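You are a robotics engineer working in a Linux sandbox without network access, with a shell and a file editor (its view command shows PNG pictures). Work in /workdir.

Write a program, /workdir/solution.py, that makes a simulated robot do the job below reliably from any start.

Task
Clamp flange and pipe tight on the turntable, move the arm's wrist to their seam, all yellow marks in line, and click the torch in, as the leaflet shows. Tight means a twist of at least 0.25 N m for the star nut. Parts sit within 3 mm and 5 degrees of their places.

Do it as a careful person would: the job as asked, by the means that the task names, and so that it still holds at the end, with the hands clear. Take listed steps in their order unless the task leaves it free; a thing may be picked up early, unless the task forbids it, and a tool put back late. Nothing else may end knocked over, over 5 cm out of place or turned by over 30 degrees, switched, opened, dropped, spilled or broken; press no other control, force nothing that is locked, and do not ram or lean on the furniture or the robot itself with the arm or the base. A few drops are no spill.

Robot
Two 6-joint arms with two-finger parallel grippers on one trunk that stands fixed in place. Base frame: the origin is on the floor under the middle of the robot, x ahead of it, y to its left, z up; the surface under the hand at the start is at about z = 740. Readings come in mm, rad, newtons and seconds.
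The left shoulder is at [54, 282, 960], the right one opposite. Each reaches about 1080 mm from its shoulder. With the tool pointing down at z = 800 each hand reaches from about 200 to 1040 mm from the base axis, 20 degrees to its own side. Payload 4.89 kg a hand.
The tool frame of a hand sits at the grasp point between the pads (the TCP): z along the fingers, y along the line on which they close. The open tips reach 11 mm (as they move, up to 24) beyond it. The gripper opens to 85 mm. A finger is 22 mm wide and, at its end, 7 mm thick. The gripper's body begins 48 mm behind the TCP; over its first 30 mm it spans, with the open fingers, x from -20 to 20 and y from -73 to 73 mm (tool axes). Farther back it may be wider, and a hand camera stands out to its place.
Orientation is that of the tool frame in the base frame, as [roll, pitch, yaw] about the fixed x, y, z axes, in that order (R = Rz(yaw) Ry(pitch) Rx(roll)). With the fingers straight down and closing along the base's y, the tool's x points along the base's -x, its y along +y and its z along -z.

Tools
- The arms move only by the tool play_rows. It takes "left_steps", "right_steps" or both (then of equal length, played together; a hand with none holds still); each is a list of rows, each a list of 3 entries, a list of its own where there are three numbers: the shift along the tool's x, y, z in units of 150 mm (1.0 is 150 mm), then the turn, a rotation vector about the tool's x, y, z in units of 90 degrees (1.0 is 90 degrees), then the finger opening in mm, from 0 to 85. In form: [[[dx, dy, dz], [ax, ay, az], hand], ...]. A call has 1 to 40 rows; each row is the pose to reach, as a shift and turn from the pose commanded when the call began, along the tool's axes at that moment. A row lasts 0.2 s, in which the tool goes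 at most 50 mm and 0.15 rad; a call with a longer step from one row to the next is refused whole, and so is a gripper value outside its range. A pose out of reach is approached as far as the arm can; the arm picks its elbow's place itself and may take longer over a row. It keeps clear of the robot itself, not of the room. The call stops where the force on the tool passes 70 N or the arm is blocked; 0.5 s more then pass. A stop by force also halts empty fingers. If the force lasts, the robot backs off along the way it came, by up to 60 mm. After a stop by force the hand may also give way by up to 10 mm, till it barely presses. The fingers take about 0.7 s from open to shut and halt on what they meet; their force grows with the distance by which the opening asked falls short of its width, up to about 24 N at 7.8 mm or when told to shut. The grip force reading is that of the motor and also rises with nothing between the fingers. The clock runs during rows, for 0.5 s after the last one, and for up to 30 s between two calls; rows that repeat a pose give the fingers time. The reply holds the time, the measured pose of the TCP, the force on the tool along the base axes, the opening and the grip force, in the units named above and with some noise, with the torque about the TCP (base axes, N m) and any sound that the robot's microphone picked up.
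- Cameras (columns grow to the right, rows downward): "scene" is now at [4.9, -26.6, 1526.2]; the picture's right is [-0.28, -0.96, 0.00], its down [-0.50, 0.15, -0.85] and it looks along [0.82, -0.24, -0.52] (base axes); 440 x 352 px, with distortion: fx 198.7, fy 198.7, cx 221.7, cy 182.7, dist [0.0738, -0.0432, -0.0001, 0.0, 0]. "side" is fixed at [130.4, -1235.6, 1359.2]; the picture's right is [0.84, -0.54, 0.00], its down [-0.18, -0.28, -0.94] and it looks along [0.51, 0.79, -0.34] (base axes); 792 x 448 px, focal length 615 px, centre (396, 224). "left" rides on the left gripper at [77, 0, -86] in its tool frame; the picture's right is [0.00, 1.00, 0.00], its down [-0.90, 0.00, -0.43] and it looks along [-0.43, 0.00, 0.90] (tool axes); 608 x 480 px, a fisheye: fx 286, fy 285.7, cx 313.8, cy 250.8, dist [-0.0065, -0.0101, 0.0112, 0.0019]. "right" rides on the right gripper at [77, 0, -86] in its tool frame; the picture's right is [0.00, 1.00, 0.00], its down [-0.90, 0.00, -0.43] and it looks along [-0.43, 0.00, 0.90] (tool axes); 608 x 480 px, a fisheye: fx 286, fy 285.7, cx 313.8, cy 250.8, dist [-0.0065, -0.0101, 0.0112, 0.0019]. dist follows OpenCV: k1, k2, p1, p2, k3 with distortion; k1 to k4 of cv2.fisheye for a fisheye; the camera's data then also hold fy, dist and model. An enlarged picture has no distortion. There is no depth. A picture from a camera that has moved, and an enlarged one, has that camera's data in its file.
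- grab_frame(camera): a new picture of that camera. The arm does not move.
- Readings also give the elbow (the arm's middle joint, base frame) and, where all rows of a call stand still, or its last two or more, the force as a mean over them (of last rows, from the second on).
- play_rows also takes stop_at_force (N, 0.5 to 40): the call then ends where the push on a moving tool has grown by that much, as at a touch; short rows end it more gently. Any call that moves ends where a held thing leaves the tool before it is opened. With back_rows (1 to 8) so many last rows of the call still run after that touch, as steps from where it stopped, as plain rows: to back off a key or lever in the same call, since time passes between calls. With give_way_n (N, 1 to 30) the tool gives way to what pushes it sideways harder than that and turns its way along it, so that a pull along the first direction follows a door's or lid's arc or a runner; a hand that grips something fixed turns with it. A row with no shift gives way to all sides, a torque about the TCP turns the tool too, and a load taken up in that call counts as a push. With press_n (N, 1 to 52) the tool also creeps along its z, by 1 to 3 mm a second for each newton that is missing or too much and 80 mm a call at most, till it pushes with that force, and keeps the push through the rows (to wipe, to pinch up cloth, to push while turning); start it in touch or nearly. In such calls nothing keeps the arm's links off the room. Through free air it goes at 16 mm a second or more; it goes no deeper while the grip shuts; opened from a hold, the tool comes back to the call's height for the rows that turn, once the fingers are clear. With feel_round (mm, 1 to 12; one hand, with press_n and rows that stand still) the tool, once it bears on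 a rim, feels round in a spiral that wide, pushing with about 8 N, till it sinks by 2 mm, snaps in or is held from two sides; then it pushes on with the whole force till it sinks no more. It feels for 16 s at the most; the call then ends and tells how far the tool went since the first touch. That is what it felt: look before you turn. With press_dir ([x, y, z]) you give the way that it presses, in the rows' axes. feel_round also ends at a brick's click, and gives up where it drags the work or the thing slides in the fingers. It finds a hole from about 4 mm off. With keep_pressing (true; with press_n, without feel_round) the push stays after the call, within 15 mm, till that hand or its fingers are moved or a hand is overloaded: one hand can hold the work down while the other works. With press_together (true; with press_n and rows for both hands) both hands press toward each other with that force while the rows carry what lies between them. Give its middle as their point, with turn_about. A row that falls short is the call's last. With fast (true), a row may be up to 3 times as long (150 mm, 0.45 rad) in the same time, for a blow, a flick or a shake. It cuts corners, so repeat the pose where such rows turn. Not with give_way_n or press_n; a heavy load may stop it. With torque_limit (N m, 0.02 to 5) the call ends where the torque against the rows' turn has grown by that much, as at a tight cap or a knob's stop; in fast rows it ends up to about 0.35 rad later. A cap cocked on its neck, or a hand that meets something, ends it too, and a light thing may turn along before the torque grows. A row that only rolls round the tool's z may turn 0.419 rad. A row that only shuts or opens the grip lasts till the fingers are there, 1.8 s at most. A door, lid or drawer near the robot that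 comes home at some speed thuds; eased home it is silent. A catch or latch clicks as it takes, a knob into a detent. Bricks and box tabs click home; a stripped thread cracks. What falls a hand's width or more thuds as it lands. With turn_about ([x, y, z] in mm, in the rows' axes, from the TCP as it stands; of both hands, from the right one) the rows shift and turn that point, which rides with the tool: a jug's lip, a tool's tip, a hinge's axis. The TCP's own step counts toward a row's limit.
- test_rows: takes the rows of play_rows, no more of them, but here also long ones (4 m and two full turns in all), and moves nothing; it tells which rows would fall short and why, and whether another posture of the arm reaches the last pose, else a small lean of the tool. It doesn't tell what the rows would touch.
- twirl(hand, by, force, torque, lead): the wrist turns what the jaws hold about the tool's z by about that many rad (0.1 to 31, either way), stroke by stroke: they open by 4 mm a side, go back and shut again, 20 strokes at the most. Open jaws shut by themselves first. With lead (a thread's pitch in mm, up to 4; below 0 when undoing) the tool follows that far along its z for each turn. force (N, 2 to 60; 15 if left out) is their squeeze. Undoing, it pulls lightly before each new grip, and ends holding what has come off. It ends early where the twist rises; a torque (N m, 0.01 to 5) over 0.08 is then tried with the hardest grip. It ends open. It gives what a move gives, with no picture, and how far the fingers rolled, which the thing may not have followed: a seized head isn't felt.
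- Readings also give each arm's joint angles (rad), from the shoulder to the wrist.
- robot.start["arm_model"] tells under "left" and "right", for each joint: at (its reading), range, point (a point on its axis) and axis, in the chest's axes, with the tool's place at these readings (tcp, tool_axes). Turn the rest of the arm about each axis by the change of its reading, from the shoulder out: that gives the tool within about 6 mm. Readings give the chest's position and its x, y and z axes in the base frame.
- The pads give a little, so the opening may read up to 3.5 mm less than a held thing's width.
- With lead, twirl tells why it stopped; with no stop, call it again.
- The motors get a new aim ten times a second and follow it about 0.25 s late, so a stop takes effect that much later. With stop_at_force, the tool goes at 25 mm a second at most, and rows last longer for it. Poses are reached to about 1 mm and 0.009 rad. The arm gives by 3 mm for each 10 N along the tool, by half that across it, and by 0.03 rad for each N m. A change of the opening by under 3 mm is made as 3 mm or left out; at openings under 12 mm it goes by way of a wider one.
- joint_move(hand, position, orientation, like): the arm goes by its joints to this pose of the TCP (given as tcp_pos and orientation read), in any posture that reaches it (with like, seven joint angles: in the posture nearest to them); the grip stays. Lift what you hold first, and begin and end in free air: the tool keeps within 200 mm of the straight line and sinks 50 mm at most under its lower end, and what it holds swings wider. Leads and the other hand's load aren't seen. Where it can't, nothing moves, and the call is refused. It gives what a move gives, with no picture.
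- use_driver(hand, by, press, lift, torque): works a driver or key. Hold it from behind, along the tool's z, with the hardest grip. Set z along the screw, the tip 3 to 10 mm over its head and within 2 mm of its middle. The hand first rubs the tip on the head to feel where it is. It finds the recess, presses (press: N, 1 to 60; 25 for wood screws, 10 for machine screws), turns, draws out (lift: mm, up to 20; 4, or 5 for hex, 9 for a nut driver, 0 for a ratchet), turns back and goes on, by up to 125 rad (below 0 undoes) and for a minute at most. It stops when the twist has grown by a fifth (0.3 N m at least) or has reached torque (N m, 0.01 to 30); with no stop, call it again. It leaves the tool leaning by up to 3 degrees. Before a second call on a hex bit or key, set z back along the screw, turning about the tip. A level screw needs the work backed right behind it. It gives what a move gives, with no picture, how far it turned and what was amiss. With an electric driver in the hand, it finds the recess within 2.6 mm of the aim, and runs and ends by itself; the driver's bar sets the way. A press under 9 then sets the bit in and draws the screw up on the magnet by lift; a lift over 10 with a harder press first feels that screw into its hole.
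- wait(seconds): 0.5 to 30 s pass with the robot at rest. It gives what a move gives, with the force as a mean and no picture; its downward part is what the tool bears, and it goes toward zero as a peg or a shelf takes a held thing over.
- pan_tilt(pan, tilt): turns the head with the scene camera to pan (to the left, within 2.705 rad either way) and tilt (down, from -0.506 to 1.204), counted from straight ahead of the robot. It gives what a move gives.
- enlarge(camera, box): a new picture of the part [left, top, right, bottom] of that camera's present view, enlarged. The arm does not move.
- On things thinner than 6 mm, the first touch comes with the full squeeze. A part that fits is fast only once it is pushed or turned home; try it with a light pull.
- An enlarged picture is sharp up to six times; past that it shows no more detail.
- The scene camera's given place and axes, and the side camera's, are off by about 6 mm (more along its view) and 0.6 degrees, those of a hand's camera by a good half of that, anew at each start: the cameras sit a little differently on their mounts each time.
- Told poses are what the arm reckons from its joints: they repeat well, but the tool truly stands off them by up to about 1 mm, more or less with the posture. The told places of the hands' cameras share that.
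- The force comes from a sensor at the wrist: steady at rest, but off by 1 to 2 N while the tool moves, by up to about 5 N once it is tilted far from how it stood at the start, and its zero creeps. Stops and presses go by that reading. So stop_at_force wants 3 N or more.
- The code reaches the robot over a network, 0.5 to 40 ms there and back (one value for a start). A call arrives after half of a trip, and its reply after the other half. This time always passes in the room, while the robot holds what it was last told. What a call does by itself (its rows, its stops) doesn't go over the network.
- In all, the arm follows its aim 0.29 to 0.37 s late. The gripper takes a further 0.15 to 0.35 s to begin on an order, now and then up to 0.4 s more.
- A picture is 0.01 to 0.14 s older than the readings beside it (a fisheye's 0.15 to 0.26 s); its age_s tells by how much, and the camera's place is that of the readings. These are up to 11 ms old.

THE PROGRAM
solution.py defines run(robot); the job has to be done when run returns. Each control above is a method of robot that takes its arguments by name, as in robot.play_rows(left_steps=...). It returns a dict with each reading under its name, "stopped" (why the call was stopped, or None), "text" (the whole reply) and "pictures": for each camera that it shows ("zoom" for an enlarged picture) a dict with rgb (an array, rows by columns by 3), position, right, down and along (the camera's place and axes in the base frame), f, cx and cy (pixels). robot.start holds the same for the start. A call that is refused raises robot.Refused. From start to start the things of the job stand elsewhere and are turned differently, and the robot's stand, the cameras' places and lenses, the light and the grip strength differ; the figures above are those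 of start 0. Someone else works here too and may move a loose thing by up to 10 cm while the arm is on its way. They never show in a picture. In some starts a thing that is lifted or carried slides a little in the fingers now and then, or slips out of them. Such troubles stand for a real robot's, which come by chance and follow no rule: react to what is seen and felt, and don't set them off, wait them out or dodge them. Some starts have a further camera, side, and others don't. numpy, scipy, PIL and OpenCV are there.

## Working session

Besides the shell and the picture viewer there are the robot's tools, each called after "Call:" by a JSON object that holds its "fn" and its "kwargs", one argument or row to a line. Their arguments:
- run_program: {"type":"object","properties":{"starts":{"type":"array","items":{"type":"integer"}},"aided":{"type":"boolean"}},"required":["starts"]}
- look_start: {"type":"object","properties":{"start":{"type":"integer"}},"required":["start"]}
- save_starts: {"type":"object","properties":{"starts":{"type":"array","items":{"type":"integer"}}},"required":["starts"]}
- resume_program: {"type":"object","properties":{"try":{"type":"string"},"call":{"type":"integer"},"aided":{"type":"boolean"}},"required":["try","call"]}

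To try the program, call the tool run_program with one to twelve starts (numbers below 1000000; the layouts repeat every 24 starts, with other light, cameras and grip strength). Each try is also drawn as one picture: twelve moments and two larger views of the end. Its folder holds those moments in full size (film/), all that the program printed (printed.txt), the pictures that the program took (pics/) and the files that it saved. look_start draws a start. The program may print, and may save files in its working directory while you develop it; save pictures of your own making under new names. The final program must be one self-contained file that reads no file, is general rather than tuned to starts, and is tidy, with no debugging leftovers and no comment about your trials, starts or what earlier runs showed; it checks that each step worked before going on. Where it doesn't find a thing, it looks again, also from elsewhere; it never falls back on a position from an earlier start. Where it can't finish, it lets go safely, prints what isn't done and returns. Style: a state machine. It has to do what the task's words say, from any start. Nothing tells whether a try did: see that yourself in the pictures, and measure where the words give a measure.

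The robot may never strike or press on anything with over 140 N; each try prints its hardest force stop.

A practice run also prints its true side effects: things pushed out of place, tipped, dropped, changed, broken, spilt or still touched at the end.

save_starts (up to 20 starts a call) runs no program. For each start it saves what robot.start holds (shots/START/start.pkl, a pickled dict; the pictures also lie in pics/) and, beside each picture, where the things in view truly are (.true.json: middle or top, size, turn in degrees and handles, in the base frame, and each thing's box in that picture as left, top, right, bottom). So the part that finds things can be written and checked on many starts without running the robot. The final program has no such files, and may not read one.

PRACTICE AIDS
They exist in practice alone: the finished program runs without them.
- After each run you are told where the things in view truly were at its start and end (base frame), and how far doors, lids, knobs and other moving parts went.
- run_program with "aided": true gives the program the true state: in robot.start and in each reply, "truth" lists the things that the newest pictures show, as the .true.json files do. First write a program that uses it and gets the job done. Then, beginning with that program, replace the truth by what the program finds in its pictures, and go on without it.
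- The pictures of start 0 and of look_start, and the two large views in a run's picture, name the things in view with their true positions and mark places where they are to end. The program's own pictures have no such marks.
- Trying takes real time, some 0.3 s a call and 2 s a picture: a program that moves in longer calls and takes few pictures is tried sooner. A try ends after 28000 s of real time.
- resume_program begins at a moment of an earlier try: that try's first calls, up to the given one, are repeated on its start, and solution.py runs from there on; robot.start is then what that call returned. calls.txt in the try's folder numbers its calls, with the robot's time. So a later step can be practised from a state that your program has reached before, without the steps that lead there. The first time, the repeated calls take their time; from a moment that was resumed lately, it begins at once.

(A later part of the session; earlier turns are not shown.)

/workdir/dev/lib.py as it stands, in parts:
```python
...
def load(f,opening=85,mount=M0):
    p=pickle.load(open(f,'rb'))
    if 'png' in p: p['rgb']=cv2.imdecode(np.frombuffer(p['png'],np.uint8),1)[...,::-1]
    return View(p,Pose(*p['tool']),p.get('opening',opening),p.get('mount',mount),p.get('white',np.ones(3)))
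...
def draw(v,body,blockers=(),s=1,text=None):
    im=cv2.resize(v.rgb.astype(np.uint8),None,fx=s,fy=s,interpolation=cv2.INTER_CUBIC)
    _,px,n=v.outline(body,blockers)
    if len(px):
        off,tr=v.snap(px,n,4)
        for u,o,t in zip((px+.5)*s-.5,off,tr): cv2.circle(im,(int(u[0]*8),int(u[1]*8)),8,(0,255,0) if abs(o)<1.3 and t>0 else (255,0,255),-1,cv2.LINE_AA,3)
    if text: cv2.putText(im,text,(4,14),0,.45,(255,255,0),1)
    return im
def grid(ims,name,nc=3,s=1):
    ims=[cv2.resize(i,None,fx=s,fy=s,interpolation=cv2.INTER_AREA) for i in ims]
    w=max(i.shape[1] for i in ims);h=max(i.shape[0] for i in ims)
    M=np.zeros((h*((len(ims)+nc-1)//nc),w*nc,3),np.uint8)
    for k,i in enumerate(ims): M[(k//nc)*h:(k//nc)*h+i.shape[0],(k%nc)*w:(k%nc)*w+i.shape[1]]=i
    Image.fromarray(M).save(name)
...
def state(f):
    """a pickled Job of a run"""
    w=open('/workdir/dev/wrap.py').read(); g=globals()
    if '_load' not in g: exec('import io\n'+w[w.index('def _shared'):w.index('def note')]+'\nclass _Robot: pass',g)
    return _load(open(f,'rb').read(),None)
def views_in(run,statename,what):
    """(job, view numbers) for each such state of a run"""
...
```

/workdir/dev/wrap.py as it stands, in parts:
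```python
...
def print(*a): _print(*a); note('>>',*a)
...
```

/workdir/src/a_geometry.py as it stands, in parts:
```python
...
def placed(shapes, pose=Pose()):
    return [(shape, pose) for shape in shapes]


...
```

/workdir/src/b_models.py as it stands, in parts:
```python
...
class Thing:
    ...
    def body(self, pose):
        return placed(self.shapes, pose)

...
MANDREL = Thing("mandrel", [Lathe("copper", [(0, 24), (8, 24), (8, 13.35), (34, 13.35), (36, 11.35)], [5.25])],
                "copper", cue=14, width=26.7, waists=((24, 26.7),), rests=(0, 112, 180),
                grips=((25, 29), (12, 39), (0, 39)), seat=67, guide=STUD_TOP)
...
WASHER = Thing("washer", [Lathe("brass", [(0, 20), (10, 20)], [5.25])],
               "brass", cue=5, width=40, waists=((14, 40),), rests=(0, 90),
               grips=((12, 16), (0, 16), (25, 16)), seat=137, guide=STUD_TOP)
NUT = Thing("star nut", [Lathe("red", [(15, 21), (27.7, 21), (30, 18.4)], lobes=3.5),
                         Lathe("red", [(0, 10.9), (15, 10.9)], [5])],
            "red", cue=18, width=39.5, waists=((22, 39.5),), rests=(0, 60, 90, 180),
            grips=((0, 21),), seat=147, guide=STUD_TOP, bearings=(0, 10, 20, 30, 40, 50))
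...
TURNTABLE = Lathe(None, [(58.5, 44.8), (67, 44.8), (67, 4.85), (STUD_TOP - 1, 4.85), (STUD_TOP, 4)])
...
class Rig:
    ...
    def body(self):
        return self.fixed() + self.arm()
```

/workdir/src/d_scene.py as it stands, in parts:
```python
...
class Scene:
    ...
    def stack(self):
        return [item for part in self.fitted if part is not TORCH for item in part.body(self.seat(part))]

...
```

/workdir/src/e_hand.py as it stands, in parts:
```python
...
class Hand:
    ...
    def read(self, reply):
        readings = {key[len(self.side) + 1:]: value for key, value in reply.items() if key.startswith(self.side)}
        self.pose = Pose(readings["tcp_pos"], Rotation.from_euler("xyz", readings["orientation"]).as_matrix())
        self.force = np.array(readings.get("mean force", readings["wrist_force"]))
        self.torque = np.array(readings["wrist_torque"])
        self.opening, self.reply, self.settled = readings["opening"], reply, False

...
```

```bash
cd /workdir; for s in 3 5 8 13; do echo "#### $s"; grep -E "^(!!|thread|insert|load|joints|at seat|>>|calibrated)|heard|stopped" runs/016_start$s/log.txt | cut -c1-220 | sed -E 's/np.float32//g; s/; the commanded.*//' ; done | head -170
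```

```text
#### 3
calibrated [-2.02, -6.3, -3.64, -0.35, 0.12, 0.05] [919.97, -439.58, 740.13] [1.0, 0.0001, 0.0]
load mandrel [1.39, 1.35, 1.37, 0.77, 0.96, 0.73, 0.9] moved [-0.4 -0.5  0.1] [ 0.1 -0.1 -0. ] mate [-0.2 -0.1 -0.1]
thread: above seat 7.0 short 6.5 side [ 1.2 -0.1]
at seat mandrel 1.3 [-0.  -0.1 -0.2] [0.009, -0.001, 1.0]
load flange [1.36, 1.33, 1.33, 0.79, 0.71, 0.7, 0.66] moved [-0.5  0.4 -0.1] [-0.1 -0.3  0.1] mate [ 0.4 -0.1  0.1]
thread: above seat 12.4 short 12.5 side [-0.2 -0.1]
at seat flange 1.45 [ 0.6 -0.2 -0.1] [0.002, -0.002, 1.0]
load pipe [1.32, 1.09, 1.07, 0.85, 0.84, 0.92, 0.82] moved [-0.4  0.4 -0. ] [-0.1  0.5  0. ] mate [ 0.3 -0.2 -0. ]
thread: above seat -0.1 short 0 side [ 0.5 -0.2]
at seat pipe 1.33 [ 0.1 -0.3 -0.4] [0.005, -0.002, 1.0]
load washer [1.09, 1.05, 1.03, 0.37, 0.96, 0.4, 0.49] moved [-1.4  0.3  1.4] [-0.1  0.6  0. ] mate [ 0.2 -0.2  0. ]
thread: above seat -0.9 short 0 side [1.1 0.3]
at seat washer 1.23 [ 0.5  0.1 -0.4] [0.025, -0.006, 1.0]
load star nut [1.19, 1.16, 1.15, 0.71, 0.81, 0.75, 0.69] moved [ 0.5  0.8 -0.6] [-0.5  0.2 -0. ] mate [ 0.4  0.  -0. ]
101  155.3 r [ 820.8 -229.8  185.5] z [0.0, -0.01, -1.0] q6 5 F [-0.5 -0.4  0.6] T [0.02, -0.02, -0.01] op 38.4 stopped in row 4 (right hand): the force on the tool changed by as much as was asked
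thread: above seat 9.4 short 0 side [ 0.  -0.1]
104  335.3 r [ 820.5 -229.7  179.7] z [-0.01, -0.0, -1.0] q6 -24 F [-0.2  0.1  0. ] T [0.02, -0.08, 0.0] op 56.8 fingers rolled: 7.086 strokes: 5 stopped: the twist at the wrist rose to the torque asked for
stopped: the twist at the wrist rose to the torque asked for
at seat star nut 1.21 [ 0.2 -0.2  0.4] [0.005, -0.001, 1.0]
111  349.9 r [ 761.6 -545.8  137.3] z [-0.15, 0.5, -0.85] q6 18 F [-2.7 -3.3  0.4] T [-0.03, 0.0, 0.09] op 15.5 heard: click, click
112  351.4 r [ 758.6 -542.9  130.8] z [-0.23, 0.59, -0.78] q6 16 F [-0.9 -2.1  1.3] T [0.15, 0.0, -0.01] op 15.5 heard: click
joints [90.2 44.7 44.6] [ 0.3  0.  -0.1] 0.71
joints [90.2 44.7 44.4] [ 0.3  0.  -0.1] 0.71
121  372.0 r [ 793.7 -492.9  211.1] z [0.05, 0.5, -0.86] q6 68 F [-8.2 -2.2 -1. ] T [0.13, -0.16, 0.18] op 22.0 heard: click, click
122  373.5 r [ 802.  -493.2  211.1] z [-0.03, 0.5, -0.87] q6 59 F [-7.8 -2.5 -1.2] T [0.18, -0.23, -0.07] op 22.0 heard: click
joints [90.3 89.6 45.6] [ 0.4  0.2 -0.1] 0.53
joints [90.3 89.6 45.6] [ 0.3  0.2 -0.1] 0.52
131  398.8 r [ 905.4 -320.1  250.8] z [0.13, -0.11, -0.99] q6 38 F [-3.3 -4.   1.2] T [0.01, -0.1, -0.25] op 22.0 heard: click, click, click, click
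132  400.7 r [ 918.8 -319.2  250.9] z [0.12, -0.12, -0.99] q6 45 F [-3.  -4.3  1.5] T [-0.07, -0.07, -0.23] op 22.0 heard: click
joints [ 0.2 89.9 45.6] [ 0.  -0.3  0.3] 0.56
joints [ 0.2 89.9 45.9] [ 0.  -0.3  0.3] 0.56
load torch [1.26, 1.25, 1.25, 0.8, 1.0, 0.59, 0.78] moved [ 0.1 -0.4 -0.1] [ 0.5 -0.2 -0.8] mate [ 0.2 -0.3 -0. ]
insert: gap 0.9896887450766101
at seat torch 1.25 [-0.   0.1  1.8] [-0.007, -0.71, 0.705]
joints [-0.4 90.7 45.8] [-0.  -0.6  0.3] 0.58
joints [-0.4 90.7 45.8] [-0.  -0.6  0.3] 0.58
170  485.4 r [ 817.3 -316.8  211.9] z [0.0, -0.0, -1.0] q6 -92 F [-0.4 -0.4  1.3] T [-0.01, -0.05, 0.01] op 0.0 stopped in row 12 (right hand): the force on the tool changed by as much as was asked
173  490.5 r [ 817.5 -316.1  210.8] z [0.01, -0.01, -1.0] q6 -92 F [-2.9 -0.  30.6] T [-0.21, -0.04, -0.05] op 0.0 heard: snap
at seat torch 1.28 [-0.   0.6  1.3] [-0.001, -0.711, 0.703]
joints [-0.2 90.4 45.7] [-0.  -0.6  0.1] 0.67
joints [-0.2 90.4 45.7] [-0.  -0.6  0.1] 0.67
#### 5
calibrated [-0.89, 0.85, -1.51, -0.28, 0.26, 0.1] [920.42, -390.09, 740.03] [1.0, 0.0032, 0.0]
load mandrel [1.3, 1.27, 1.27, 0.99, 0.91, 0.79, 0.79] moved [-0.5 -0.1 -0.2] [-0.  -0.3  0. ] mate [ 0.2 -0.3  0. ]
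 37   49.8 r [ 816.7 -181.   137.2] z [0.42, 0.07, -0.91] q6 -2 F [ 4.4  1.6 -1.9] T [-0.21, 0.18, -0.04] op 26.5 stopped in row 17 (right hand): the force on the tool changed by as much as was asked
thread: above seat 32.4 short 7.5 side [1.3 0.2]
load mandrel [1.29, 1.24, 1.25, 0.83, 0.91, 0.73, 0.86] moved [-0.8 -0.1  1.3] [-0.5 -2.8  0.2] mate [ 0.3 -0.6  0.1]
 43   59.5 r [ 815.7 -180.4  196.4] z [0.37, 0.06, -0.93] q6 -2 F [ 1.8  1.3 -2.3] T [-0.18, 0.25, -0.02] op 25.7 stopped in row 6 (right hand): the force on the tool changed by as much as was asked
thread: above seat 6.9 short 7.5 side [1.6 0.7]
at seat mandrel 1.25 [0.6 0.1 0.7] [0.009, -0.001, 1.0]
load flange [1.37, 0.93, 1.33, 0.78, 0.69, 0.71, 0.73] moved [-0.5 -1.1 -0.2] [-0.1 -0.2  0. ] mate [ 0.5 -0.2  0.1]
 61   99.4 r [ 814.8 -181.3  117.6] z [0.42, 0.07, -0.91] q6 -3 F [ 3.2  1.7 -2.4] T [-0.21, 0.18, -0.05] op 57.5 stopped in row 17 (right hand): the force on the tool changed by as much as was asked
thread: above seat 19.8 short 13.5 side [ 0.  -0.2]
load flange [1.31, 0.84, 1.28, 0.73, 1.25, 0.7, 0.56] moved [-0.8 -0.2  0.3] [ 0.1 -5.  -0. ] mate [ 0.5 -0.3  0.1]
thread: above seat 16.7 short 14.5 side [0.6 0.1]
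at seat flange 1.37 [0.8 0.2 0.5] [0.004, -0.001, 1.0]
load pipe [1.41, 1.12, 1.38, 1.04, 0.81, 0.86, 0.78] moved [-0.4 -0.1  0.2] [-0.1  0.6  0. ] mate [0.3 0.1 0. ]
thread: above seat 0.2 short 0 side [ 0.2 -0.2]
at seat pipe 1.26 [ 0.3  0.4 -0.4] [0.014, 0.001, 1.0]
load washer [1.21, 1.2, 1.2, 0.74, 1.15, 0.75, 0.6] moved [-1.2 -0.7  1. ] [-0.1  0.7  0. ] mate [0.4 0.3 0. ]
thread: above seat -0.7 short 0 side [ 1.1 -0.3]
at seat washer 1.33 [ 0.8 -0.2  0.3] [0.027, 0.004, 1.0]
load star nut [1.14, 1.11, 0.83, 0.65, 0.74, 0.74, 0.67] moved [ 0.8 -0.6 -1.1] [0.1 0.4 0. ] mate [0.6 0.2 0.1]
115  187.4 r [ 821.1 -180.1  185.8] z [0.01, 0.0, -1.0] q6 -2 F [-0.5  1.1  1.8] T [-0.1, -0.05, 0.03] op 38.3 stopped in row 4 (right hand): the force on the tool changed by as much as was asked
thread: above seat 9.7 short 0 side [ 0.2 -0.3]
118  359.1 r [ 820.3 -180.   179.7] z [-0.01, -0.02, -1.0] q6 -29 F [0.3 0.1 0.6] T [0.0, 0.05, -0.01] op 57.2 fingers rolled: 3.962 strokes: 4 stopped: the twist at the wrist rose to the torque asked for
stopped: the twist at the wrist rose to the torque asked for
at seat star nut 1.2 [0.5 0.1 1. ] [0.01, 0.003, 1.0]
125  373.7 r [ 761.2 -496.7  138.1] z [-0.15, 0.51, -0.85] q6 21 F [-0.1 -0.5  6.7] T [0.06, 0.03, -0.01] op 15.7 heard: click, click
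126  375.1 r [ 758.2 -493.9  131.3] z [-0.23, 0.59, -0.77] q6 19 F [ 1.  -0.6  5.5] T [0.01, -0.06, -0.01] op 15.7 heard: click
joints [90.2 44.3 46. ] [-0.2 -0.  -0.2] 0.66
joints [90.2 44.2 45.7] [-0.2 -0.  -0.2] 0.67
135  395.4 r [ 792.9 -444.   210.5] z [0.05, 0.5, -0.87] q6 -108 F [-6.3  0.3  1.3] T [-0.03, -0.04, 0.2] op 21.9 heard: click, click
136  396.8 r [ 801.5 -443.6  210.5] z [-0.03, 0.5, -0.87] q6 -117 F [-6.9 -1.1  3. ] T [0.07, 0.07, 0.03] op 21.9 heard: click
joints [89.7 89.8 45.5] [ 0.1 -0.1 -0.2] 0.65
joints [89.7 89.8 45.4] [ 0.1 -0.1 -0.2] 0.66
145  420.8 r [ 905.  -270.3  250.5] z [0.13, -0.11, -0.99] q6 42 F [-2.7 -1.6  0.3] T [-0.08, 0.18, -0.26] op 21.9 heard: click, click, click, click
146  422.6 r [ 918.7 -269.3  250.4] z [0.12, -0.13, -0.98] q6 48 F [-0.4  0.5  0.4] T [-0.02, 0.11, -0.15] op 21.9 heard: click
joints [ 0.2 90.  45.6] [ 0.  -0.5  0.3] 0.54
joints [ 0.2 89.9 45.9] [ 0.  -0.5  0.4] 0.54
load torch [1.29, 1.25, 1.26, 0.7, 0.87, 0.6, 0.72] moved [ 0.4 -0.1 -0.8] [ 0.1 -0.6 -0.4] mate [-0.1 -0.7 -0.1]
insert: gap 1.5130038413093478
at seat torch 1.19 [0.  0.3 1.9] [-0.005, -0.706, 0.708]
joints [-0.4 91.  45.8] [ 0.  -0.5  0.3] 0.59
joints [-0.4 91.  45.8] [ 0.  -0.5  0.3] 0.59
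178  487.9 r [ 816.8 -267.5  212.5] z [-0.0, -0.0, -1.0] q6 -88 F [ 0.1 -0.2  2.3] T [-0.02, 0.0, 0.03] op 0.0 stopped in row 12 (right hand): the force on the tool changed by as much as was asked
181  492.8 r [ 817.2 -266.8  211.4] z [0.01, -0.01, -1.0] q6 -88 F [-2.6  1.4 30.9] T [-0.39, -0.03, -0.05] op 0.0 heard: snap
at seat torch 1.23 [-0.1  0.6  1.5] [-0.003, -0.709, 0.705]
joints [-0.3 90.6 45.6] [-0.  -0.8 -0.1] 0.63
joints [-0.3 90.6 45.6] [-0.  -0.8 -0.1] 0.63
#### 8
calibrated [0.72, 4.35, 1.55, -0.19, 0.28, 0.04] [970.05, -240.44, 739.83] [1.0, 0.0011, 0.0]
load mandrel [1.34, 1.31, 1.31, 0.98, 0.96, 0.79, 0.8] moved [-0.6 -0.2  1. ] [-0.3 -0.   0.2] mate [-0.2 -0.3 -0.1]
thread: above seat 7.3 short 7.5 side [1.2 0.4]
at seat mandrel 1.26 [0.5 0.  0.1] [0.007, -0.001, 1.0]
load flange [1.32, 0.83, 1.29, 0.76, 0.72, 0.58, 0.7] moved [-0.3 -0.7  0.8] [ 0.  -0.3 -0. ] mate [0.1 0.  0. ]
thread: above seat 12.4 short 12.5 side [0.5 0.3]
at seat flange 1.33 [ 0.4  0.2 -0.4] [0.003, -0.003, 1.0]
 64   92.9 r [921.5 169.9 101.1] z [0.53, 0.31, -0.79] q6 -3 F [ 1.8 -0.1 -0.5] T [0.07, 0.2, 0.1] op 0.0 stopped in row 4 (right hand): the held thing left the tool
!! mishap the pipe slipped out
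at seat pipe 0.38 [-0.1  0.4 20.5] [-0.004, -0.006, 1.0]
 83  129.9 r [754.6  91.5  41.6] z [0.53, 0.31, -0.79] q6 -2 F [ 1.7 -0.6  1.1] T [0.05, 0.22, 0.13] op 33.3 stopped in row 7 (right hand): the force on the tool changed by as much as was asked
load pipe [1.44, 1.11, 1.15, 1.04, 0.94, 0.84, 0.76] moved [-0.4 -0.6  0.4] [-0.2  0.4  0. ] mate [0.5 0.1 0.1]
thread: above seat -0.5 short 0 side [ 0.1 -0.2]
at seat pipe 1.4 [ 0.   0.1 -0.5] [0.004, 0.0, 1.0]
load washer [1.47, 1.43, 1.44, 0.82, 0.93, 0.67, 0.91] moved [-0.9 -0.5  1.5] [-0.1  0.8  0. ] mate [ 0.2 -0.1 -0. ]
thread: above seat -0.5 short 0 side [0.9 0. ]
at seat washer 1.46 [ 0.9 -0.1 -0.8] [0.02, 0.015, 1.0]
calibrated left [0.4, 2.06, 0.51, -0.07, 0.39, -0.0]
131  206.5 l [755.1  94.   29.5] z [0.43, -0.0, -0.9] q6 -15 F [-0.8 -0.7  0.9] T [0.08, -0.08, 0.04] op 39.6 stopped in row 7 (left hand): the force on the tool changed by as much as was asked
load star nut [1.08, 1.06, 1.06, 0.69, 0.76, 0.67, 0.71] moved [ 0.1  0.9 -0.2] [0.4 0.1 0. ] mate [0.5 0.2 0.1]
146  236.1 r [870.1 -30.7 187.1] z [0.0, 0.02, -1.0] q6 -3 F [1.  0.3 0.8] T [-0.06, 0.06, -0.02] op 39.6 stopped in row 4 (right hand): the force on the tool changed by as much as was asked
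thread: above seat 9.7 short 0 side [ 0.1 -1. ]
149  415.4 r [870.2 -30.2 181. ] z [0.01, 0.02, -1.0] q6 -45 F [ 0.3 -0.5  0. ] T [0.09, 0.13, 0.0] op 57.1 fingers rolled: 7.069 strokes: 5 stopped: the twist at the wrist rose to the torque asked for
stopped: the twist at the wrist rose to the torque asked for
at seat star nut 1.12 [ 0.7 -0.1  0.5] [0.013, 0.001, 1.0]
156  431.1 r [ 811.6 -346.8  136.9] z [-0.15, 0.51, -0.85] q6 34 F [ 0.7 -0.4  3.2] T [-0.08, 0.08, 0.1] op 15.5 heard: click, click
157  432.6 r [ 808.6 -343.7  130.2] z [-0.23, 0.59, -0.77] q6 31 F [0.3 0.4 3.3] T [-0.13, -0.01, 0.13] op 15.5 heard: click
joints [90.1 44.6 45.4] [ 0.2 -0.  -0.2] 0.71
joints [90.1 44.6 45.4] [ 0.2 -0.  -0.2] 0.71
166  453.8 r [ 843.2 -294.4  210.6] z [0.05, 0.5, -0.87] q6 -94 F [-5.6 -1.1  1.3] T [-0.03, -0.04, 0.18] op 22.1 heard: click, click
167  455.3 r [ 851.6 -294.4  210.7] z [-0.03, 0.5, -0.87] q6 -104 F [-6.9 -1.1  0.1] T [-0.1, -0.3, 0.02] op 22.1 heard: click
joints [89.6 90.  45.4] [ 0.5 -0.1 -0.2] 0.6
joints [89.6 90.  45.4] [ 0.5 -0.1 -0.2] 0.59
176  477.9 r [ 952.4 -121.9  249.6] z [0.34, 0.04, -0.94] q6 5 F [-2.4 -3.   0.2] T [0.09, 0.18, -0.18] op 22.1 heard: click, click, click, click
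177  479.7 r [ 966.7 -120.6  249.8] z [0.34, -0.0, -0.94] q6 11 F [-2.2 -3.6  0. ] T [-0.16, 0.21, -0.24] op 22.1 heard: click
joints [-0.3 90.3 45.7] [-0.2 -0.6 -0.2] 0.52
joints [-0.3 90.3 45.7] [-0.2 -0.6 -0.2] 0.52
195  511.5 r [ 831.  -423.4   91.4] z [0.0, -0.26, -0.97] q6 84 F [ 1.  -1.2 -0.5] T [0.13, 0.15, -0.04] op 0.0 stopped in row 7 (right hand): the held thing left the tool
!! mishap the torch slipped out
joints [-0.2 90.2 45.2] [ 0.  -0.4 -0. ] 0.7
joints [-0.2 90.2 45.2] [ 0.  -0.4 -0. ] 0.7
at seat torch 0.4 [-0.2 -0.  54.3] [-0.001, -0.702, 0.712]
joints [-0.3 90.3 45.5] [ 0.1 -0.5 -0.2] 0.56
joints [-0.3 90.3 45.5] [ 0.1 -0.5 -0.2] 0.56
load torch [1.12, 0.93, 1.09, 0.73, 1.05, 0.69, 0.68] moved [ 0.2 -0.2 -1.1] [ 0.  -0.6  0.4] mate [0. 0. 0.]
insert: gap 0.7333627765872612
at seat torch 1.29 [-0.7  0.3  1.2] [-0.011, -0.708, 0.706]
joints [-0.5 90.2 45.6] [-0.  -0.4 -0.3] 0.52
joints [-0.5 90.2 45.6] [-0.  -0.4 -0.3] 0.52
229  580.6 r [ 866.2 -117.6  211.9] z [-0.0, 0.0, -1.0] q6 -78 F [ 0.4 -1.3  1.1] T [0.09, 0.08, 0.01] op 0.0 stopped in row 12 (right hand): the force on the tool changed by as much as was asked
232  585.6 r [ 867.  -116.5  210.5] z [0.02, -0.01, -1.0] q6 -78 F [-3.  -0.6 30.6] T [-0.15, 0.09, -0.03] op 0.0 heard: snap
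at seat torch 1.3 [-0.5  0.4  1.1] [-0.006, -0.71, 0.704]
joints [-0.5 90.6 45.6] [ 0.  -0.5 -0.2] 0.64
joints [-0.5 90.6 45.6] [ 0.  -0.5 -0.2] 0.64
#### 13
calibrated [-4.02, -0.39, -0.54, 0.05, 0.27, 0.66] [920.18, -291.97, 739.93] [1.0, -0.0005, 0.0]
 33   42.9 r [749.1  74.4 173.2] z [0.37, 0.2, -0.91] q6 -2 F [ 0.6  0.6 -1.9] T [-0.04, 0.0, 0.02] op 0.0 stopped in row 5 (right hand): the held thing left the tool
!! mishap the mandrel slipped out
load mandrel [1.35, 1.32, 1.31, 0.98, 0.92, 0.82, 0.81] moved [-0.2 -1.1  0.2] [-0.1 -0.1  0.1] mate [ 0.  -0.1  0. ]
thread: above seat 7.8 short 7.5 side [1.1 0.2]
at seat mandrel 1.32 [ 0.1 -0.   0.2] [0.008, -0.002, 1.0]
load flange [1.38, 1.34, 1.35, 0.71, 0.71, 0.57, 0.7] moved [-0.8 -1.1  0.2] [-0.1 -0.1  0. ] mate [0.4 0.2 0.1]
thread: above seat 13.7 short 13.5 side [ 0.5 -0.5]
at seat flange 1.39 [0.3 0.1 0.4] [0.002, -0.003, 1.0]
calibrated left [0.8, 2.01, 1.59, -0.16, 0.2, -0.09]
 85  125.1 l [779.4  79.7  41.9] z [0.18, -0.1, -0.98] q6 15 F [-0.3  0.3  0.1] T [0.0, -0.06, 0.0] op 33.2 stopped in row 7 (left hand): the force on the tool changed by as much as was asked
load pipe [1.42, 1.16, 1.12, 1.07, 0.93, 0.84, 0.83] moved [-0.4 -1.1  0.1] [-0.3  0.5  0.1] mate [0.5 0.1 0.1]
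thread: above seat -0.0 short 0 side [0.8 0.2]
at seat pipe 1.13 [0.6 0.1 0.3] [-0.0, -0.002, 1.0]
load washer [1.43, 1.4, 1.39, 0.91, 0.97, 0.44, 0.58] moved [-1.  -1.2  0.7] [-0.1  0.4  0. ] mate [ 0.5 -0.1  0.2]
116  176.7 r [815.5 -82.2 169.9] z [0.43, 0.08, -0.9] q6 5 F [ 4.4  1.3 -3.2] T [0.01, -0.13, 0.03] op 39.6 stopped in row 8 (right hand): the force on the tool changed by as much as was asked
thread: above seat 6.9 short 0 side [1.3 0.1]
load washer [1.4, 1.38, 1.36, 0.9, 0.81, 0.85, 0.66] moved [-0.   0.2  0. ] [ 0.  -0.8 -0. ] mate [ 0.4 -0.1  0.1]
122  184.4 r [813.3 -83.1 184.3] z [0.41, 0.07, -0.91] q6 5 F [ 0.4  0.  -3.2] T [0.03, -0.07, 0.03] op 39.2 stopped in row 6 (right hand): the force on the tool changed by as much as was asked
123  190.5 r [815.9 -81.9 175.2] z [0.42, 0.08, -0.9] q6 5 F [0.6 0.6 4.4] T [-0.02, 0.1, 0.05] op 39.2 the right tool went since the first touch: [1.8, 0.1, -6.2] stopped in row 3 (right hand): it sank and bears again, 
124  191.7 r [816.  -81.9 174.2] z [0.42, 0.08, -0.9] q6 5 F [ 1.2  0.2 -3.3] T [0.0, 0.03, 0.06] op 39.2 stopped in row 3 (right hand): the force on the tool changed by as much as was asked
thread: above seat 11.1 short 0 side [1.5 0.5]
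load washer [1.29, 0.7, 1.26, 0.75, 1.24, 0.69, 0.64] moved [-0.8 -0.2 -0.4] [ 0.3 -7.1 -0.1] mate [ 0.4 -0.2  0.1]
```

View /workdir/runs/016_start8/film.png

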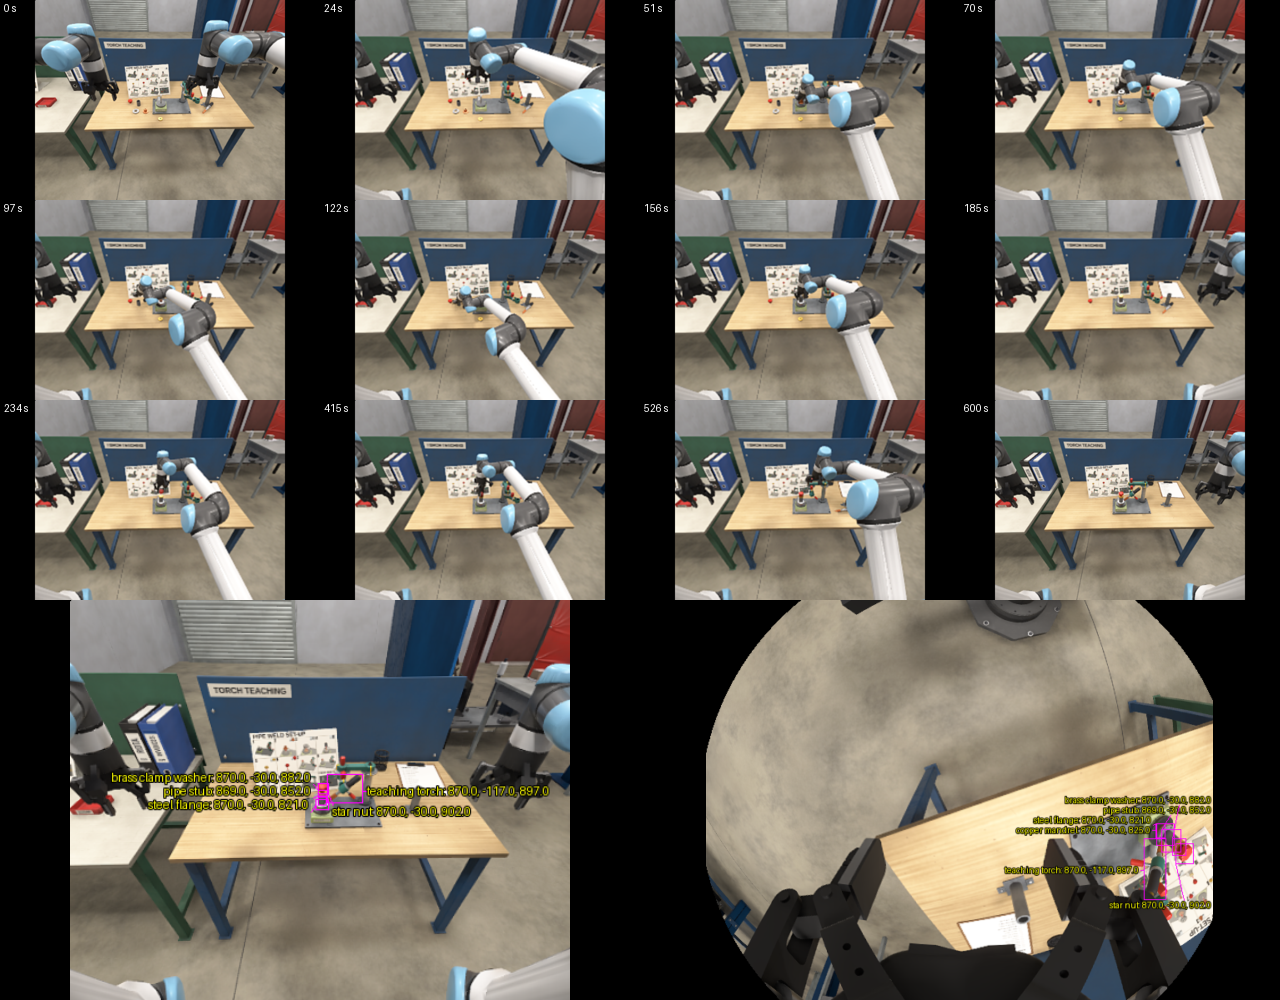

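```bash
cd /workdir && export OMP_NUM_THREADS=1 && cat > dev/t30.py <<'EOF'
exec(open('/workdir/dev/lib.py').read())
ims=[]
for run in ('016_start3','016_start13'):
  for what,thing in (('washer',WASHER),('mandrel',MANDREL),('star nut',NUT)):
    st,vs=views_in(run,'thread',what)[-1]
    J=state(st); v=load(f'runs/{run}/v{vs[0]:03d}.pkl'); ld=J.right.load
    mate=placed([TURNTABLE], J.scene.rig.stud) + J.scene.stack()
    ims.append(draw(v,thing.body(v.tool@ld.pose)+mate,s=1,text=run+what))
    print(v.rgb.shape)
grid(ims,'my/t30.png',3,s=1)
EOF
python dev/t30.py
```

```text
(608, 608, 3)
(608, 608, 3)
(608, 608, 3)
(608, 608, 3)
(608, 608, 3)
(608, 608, 3)
```

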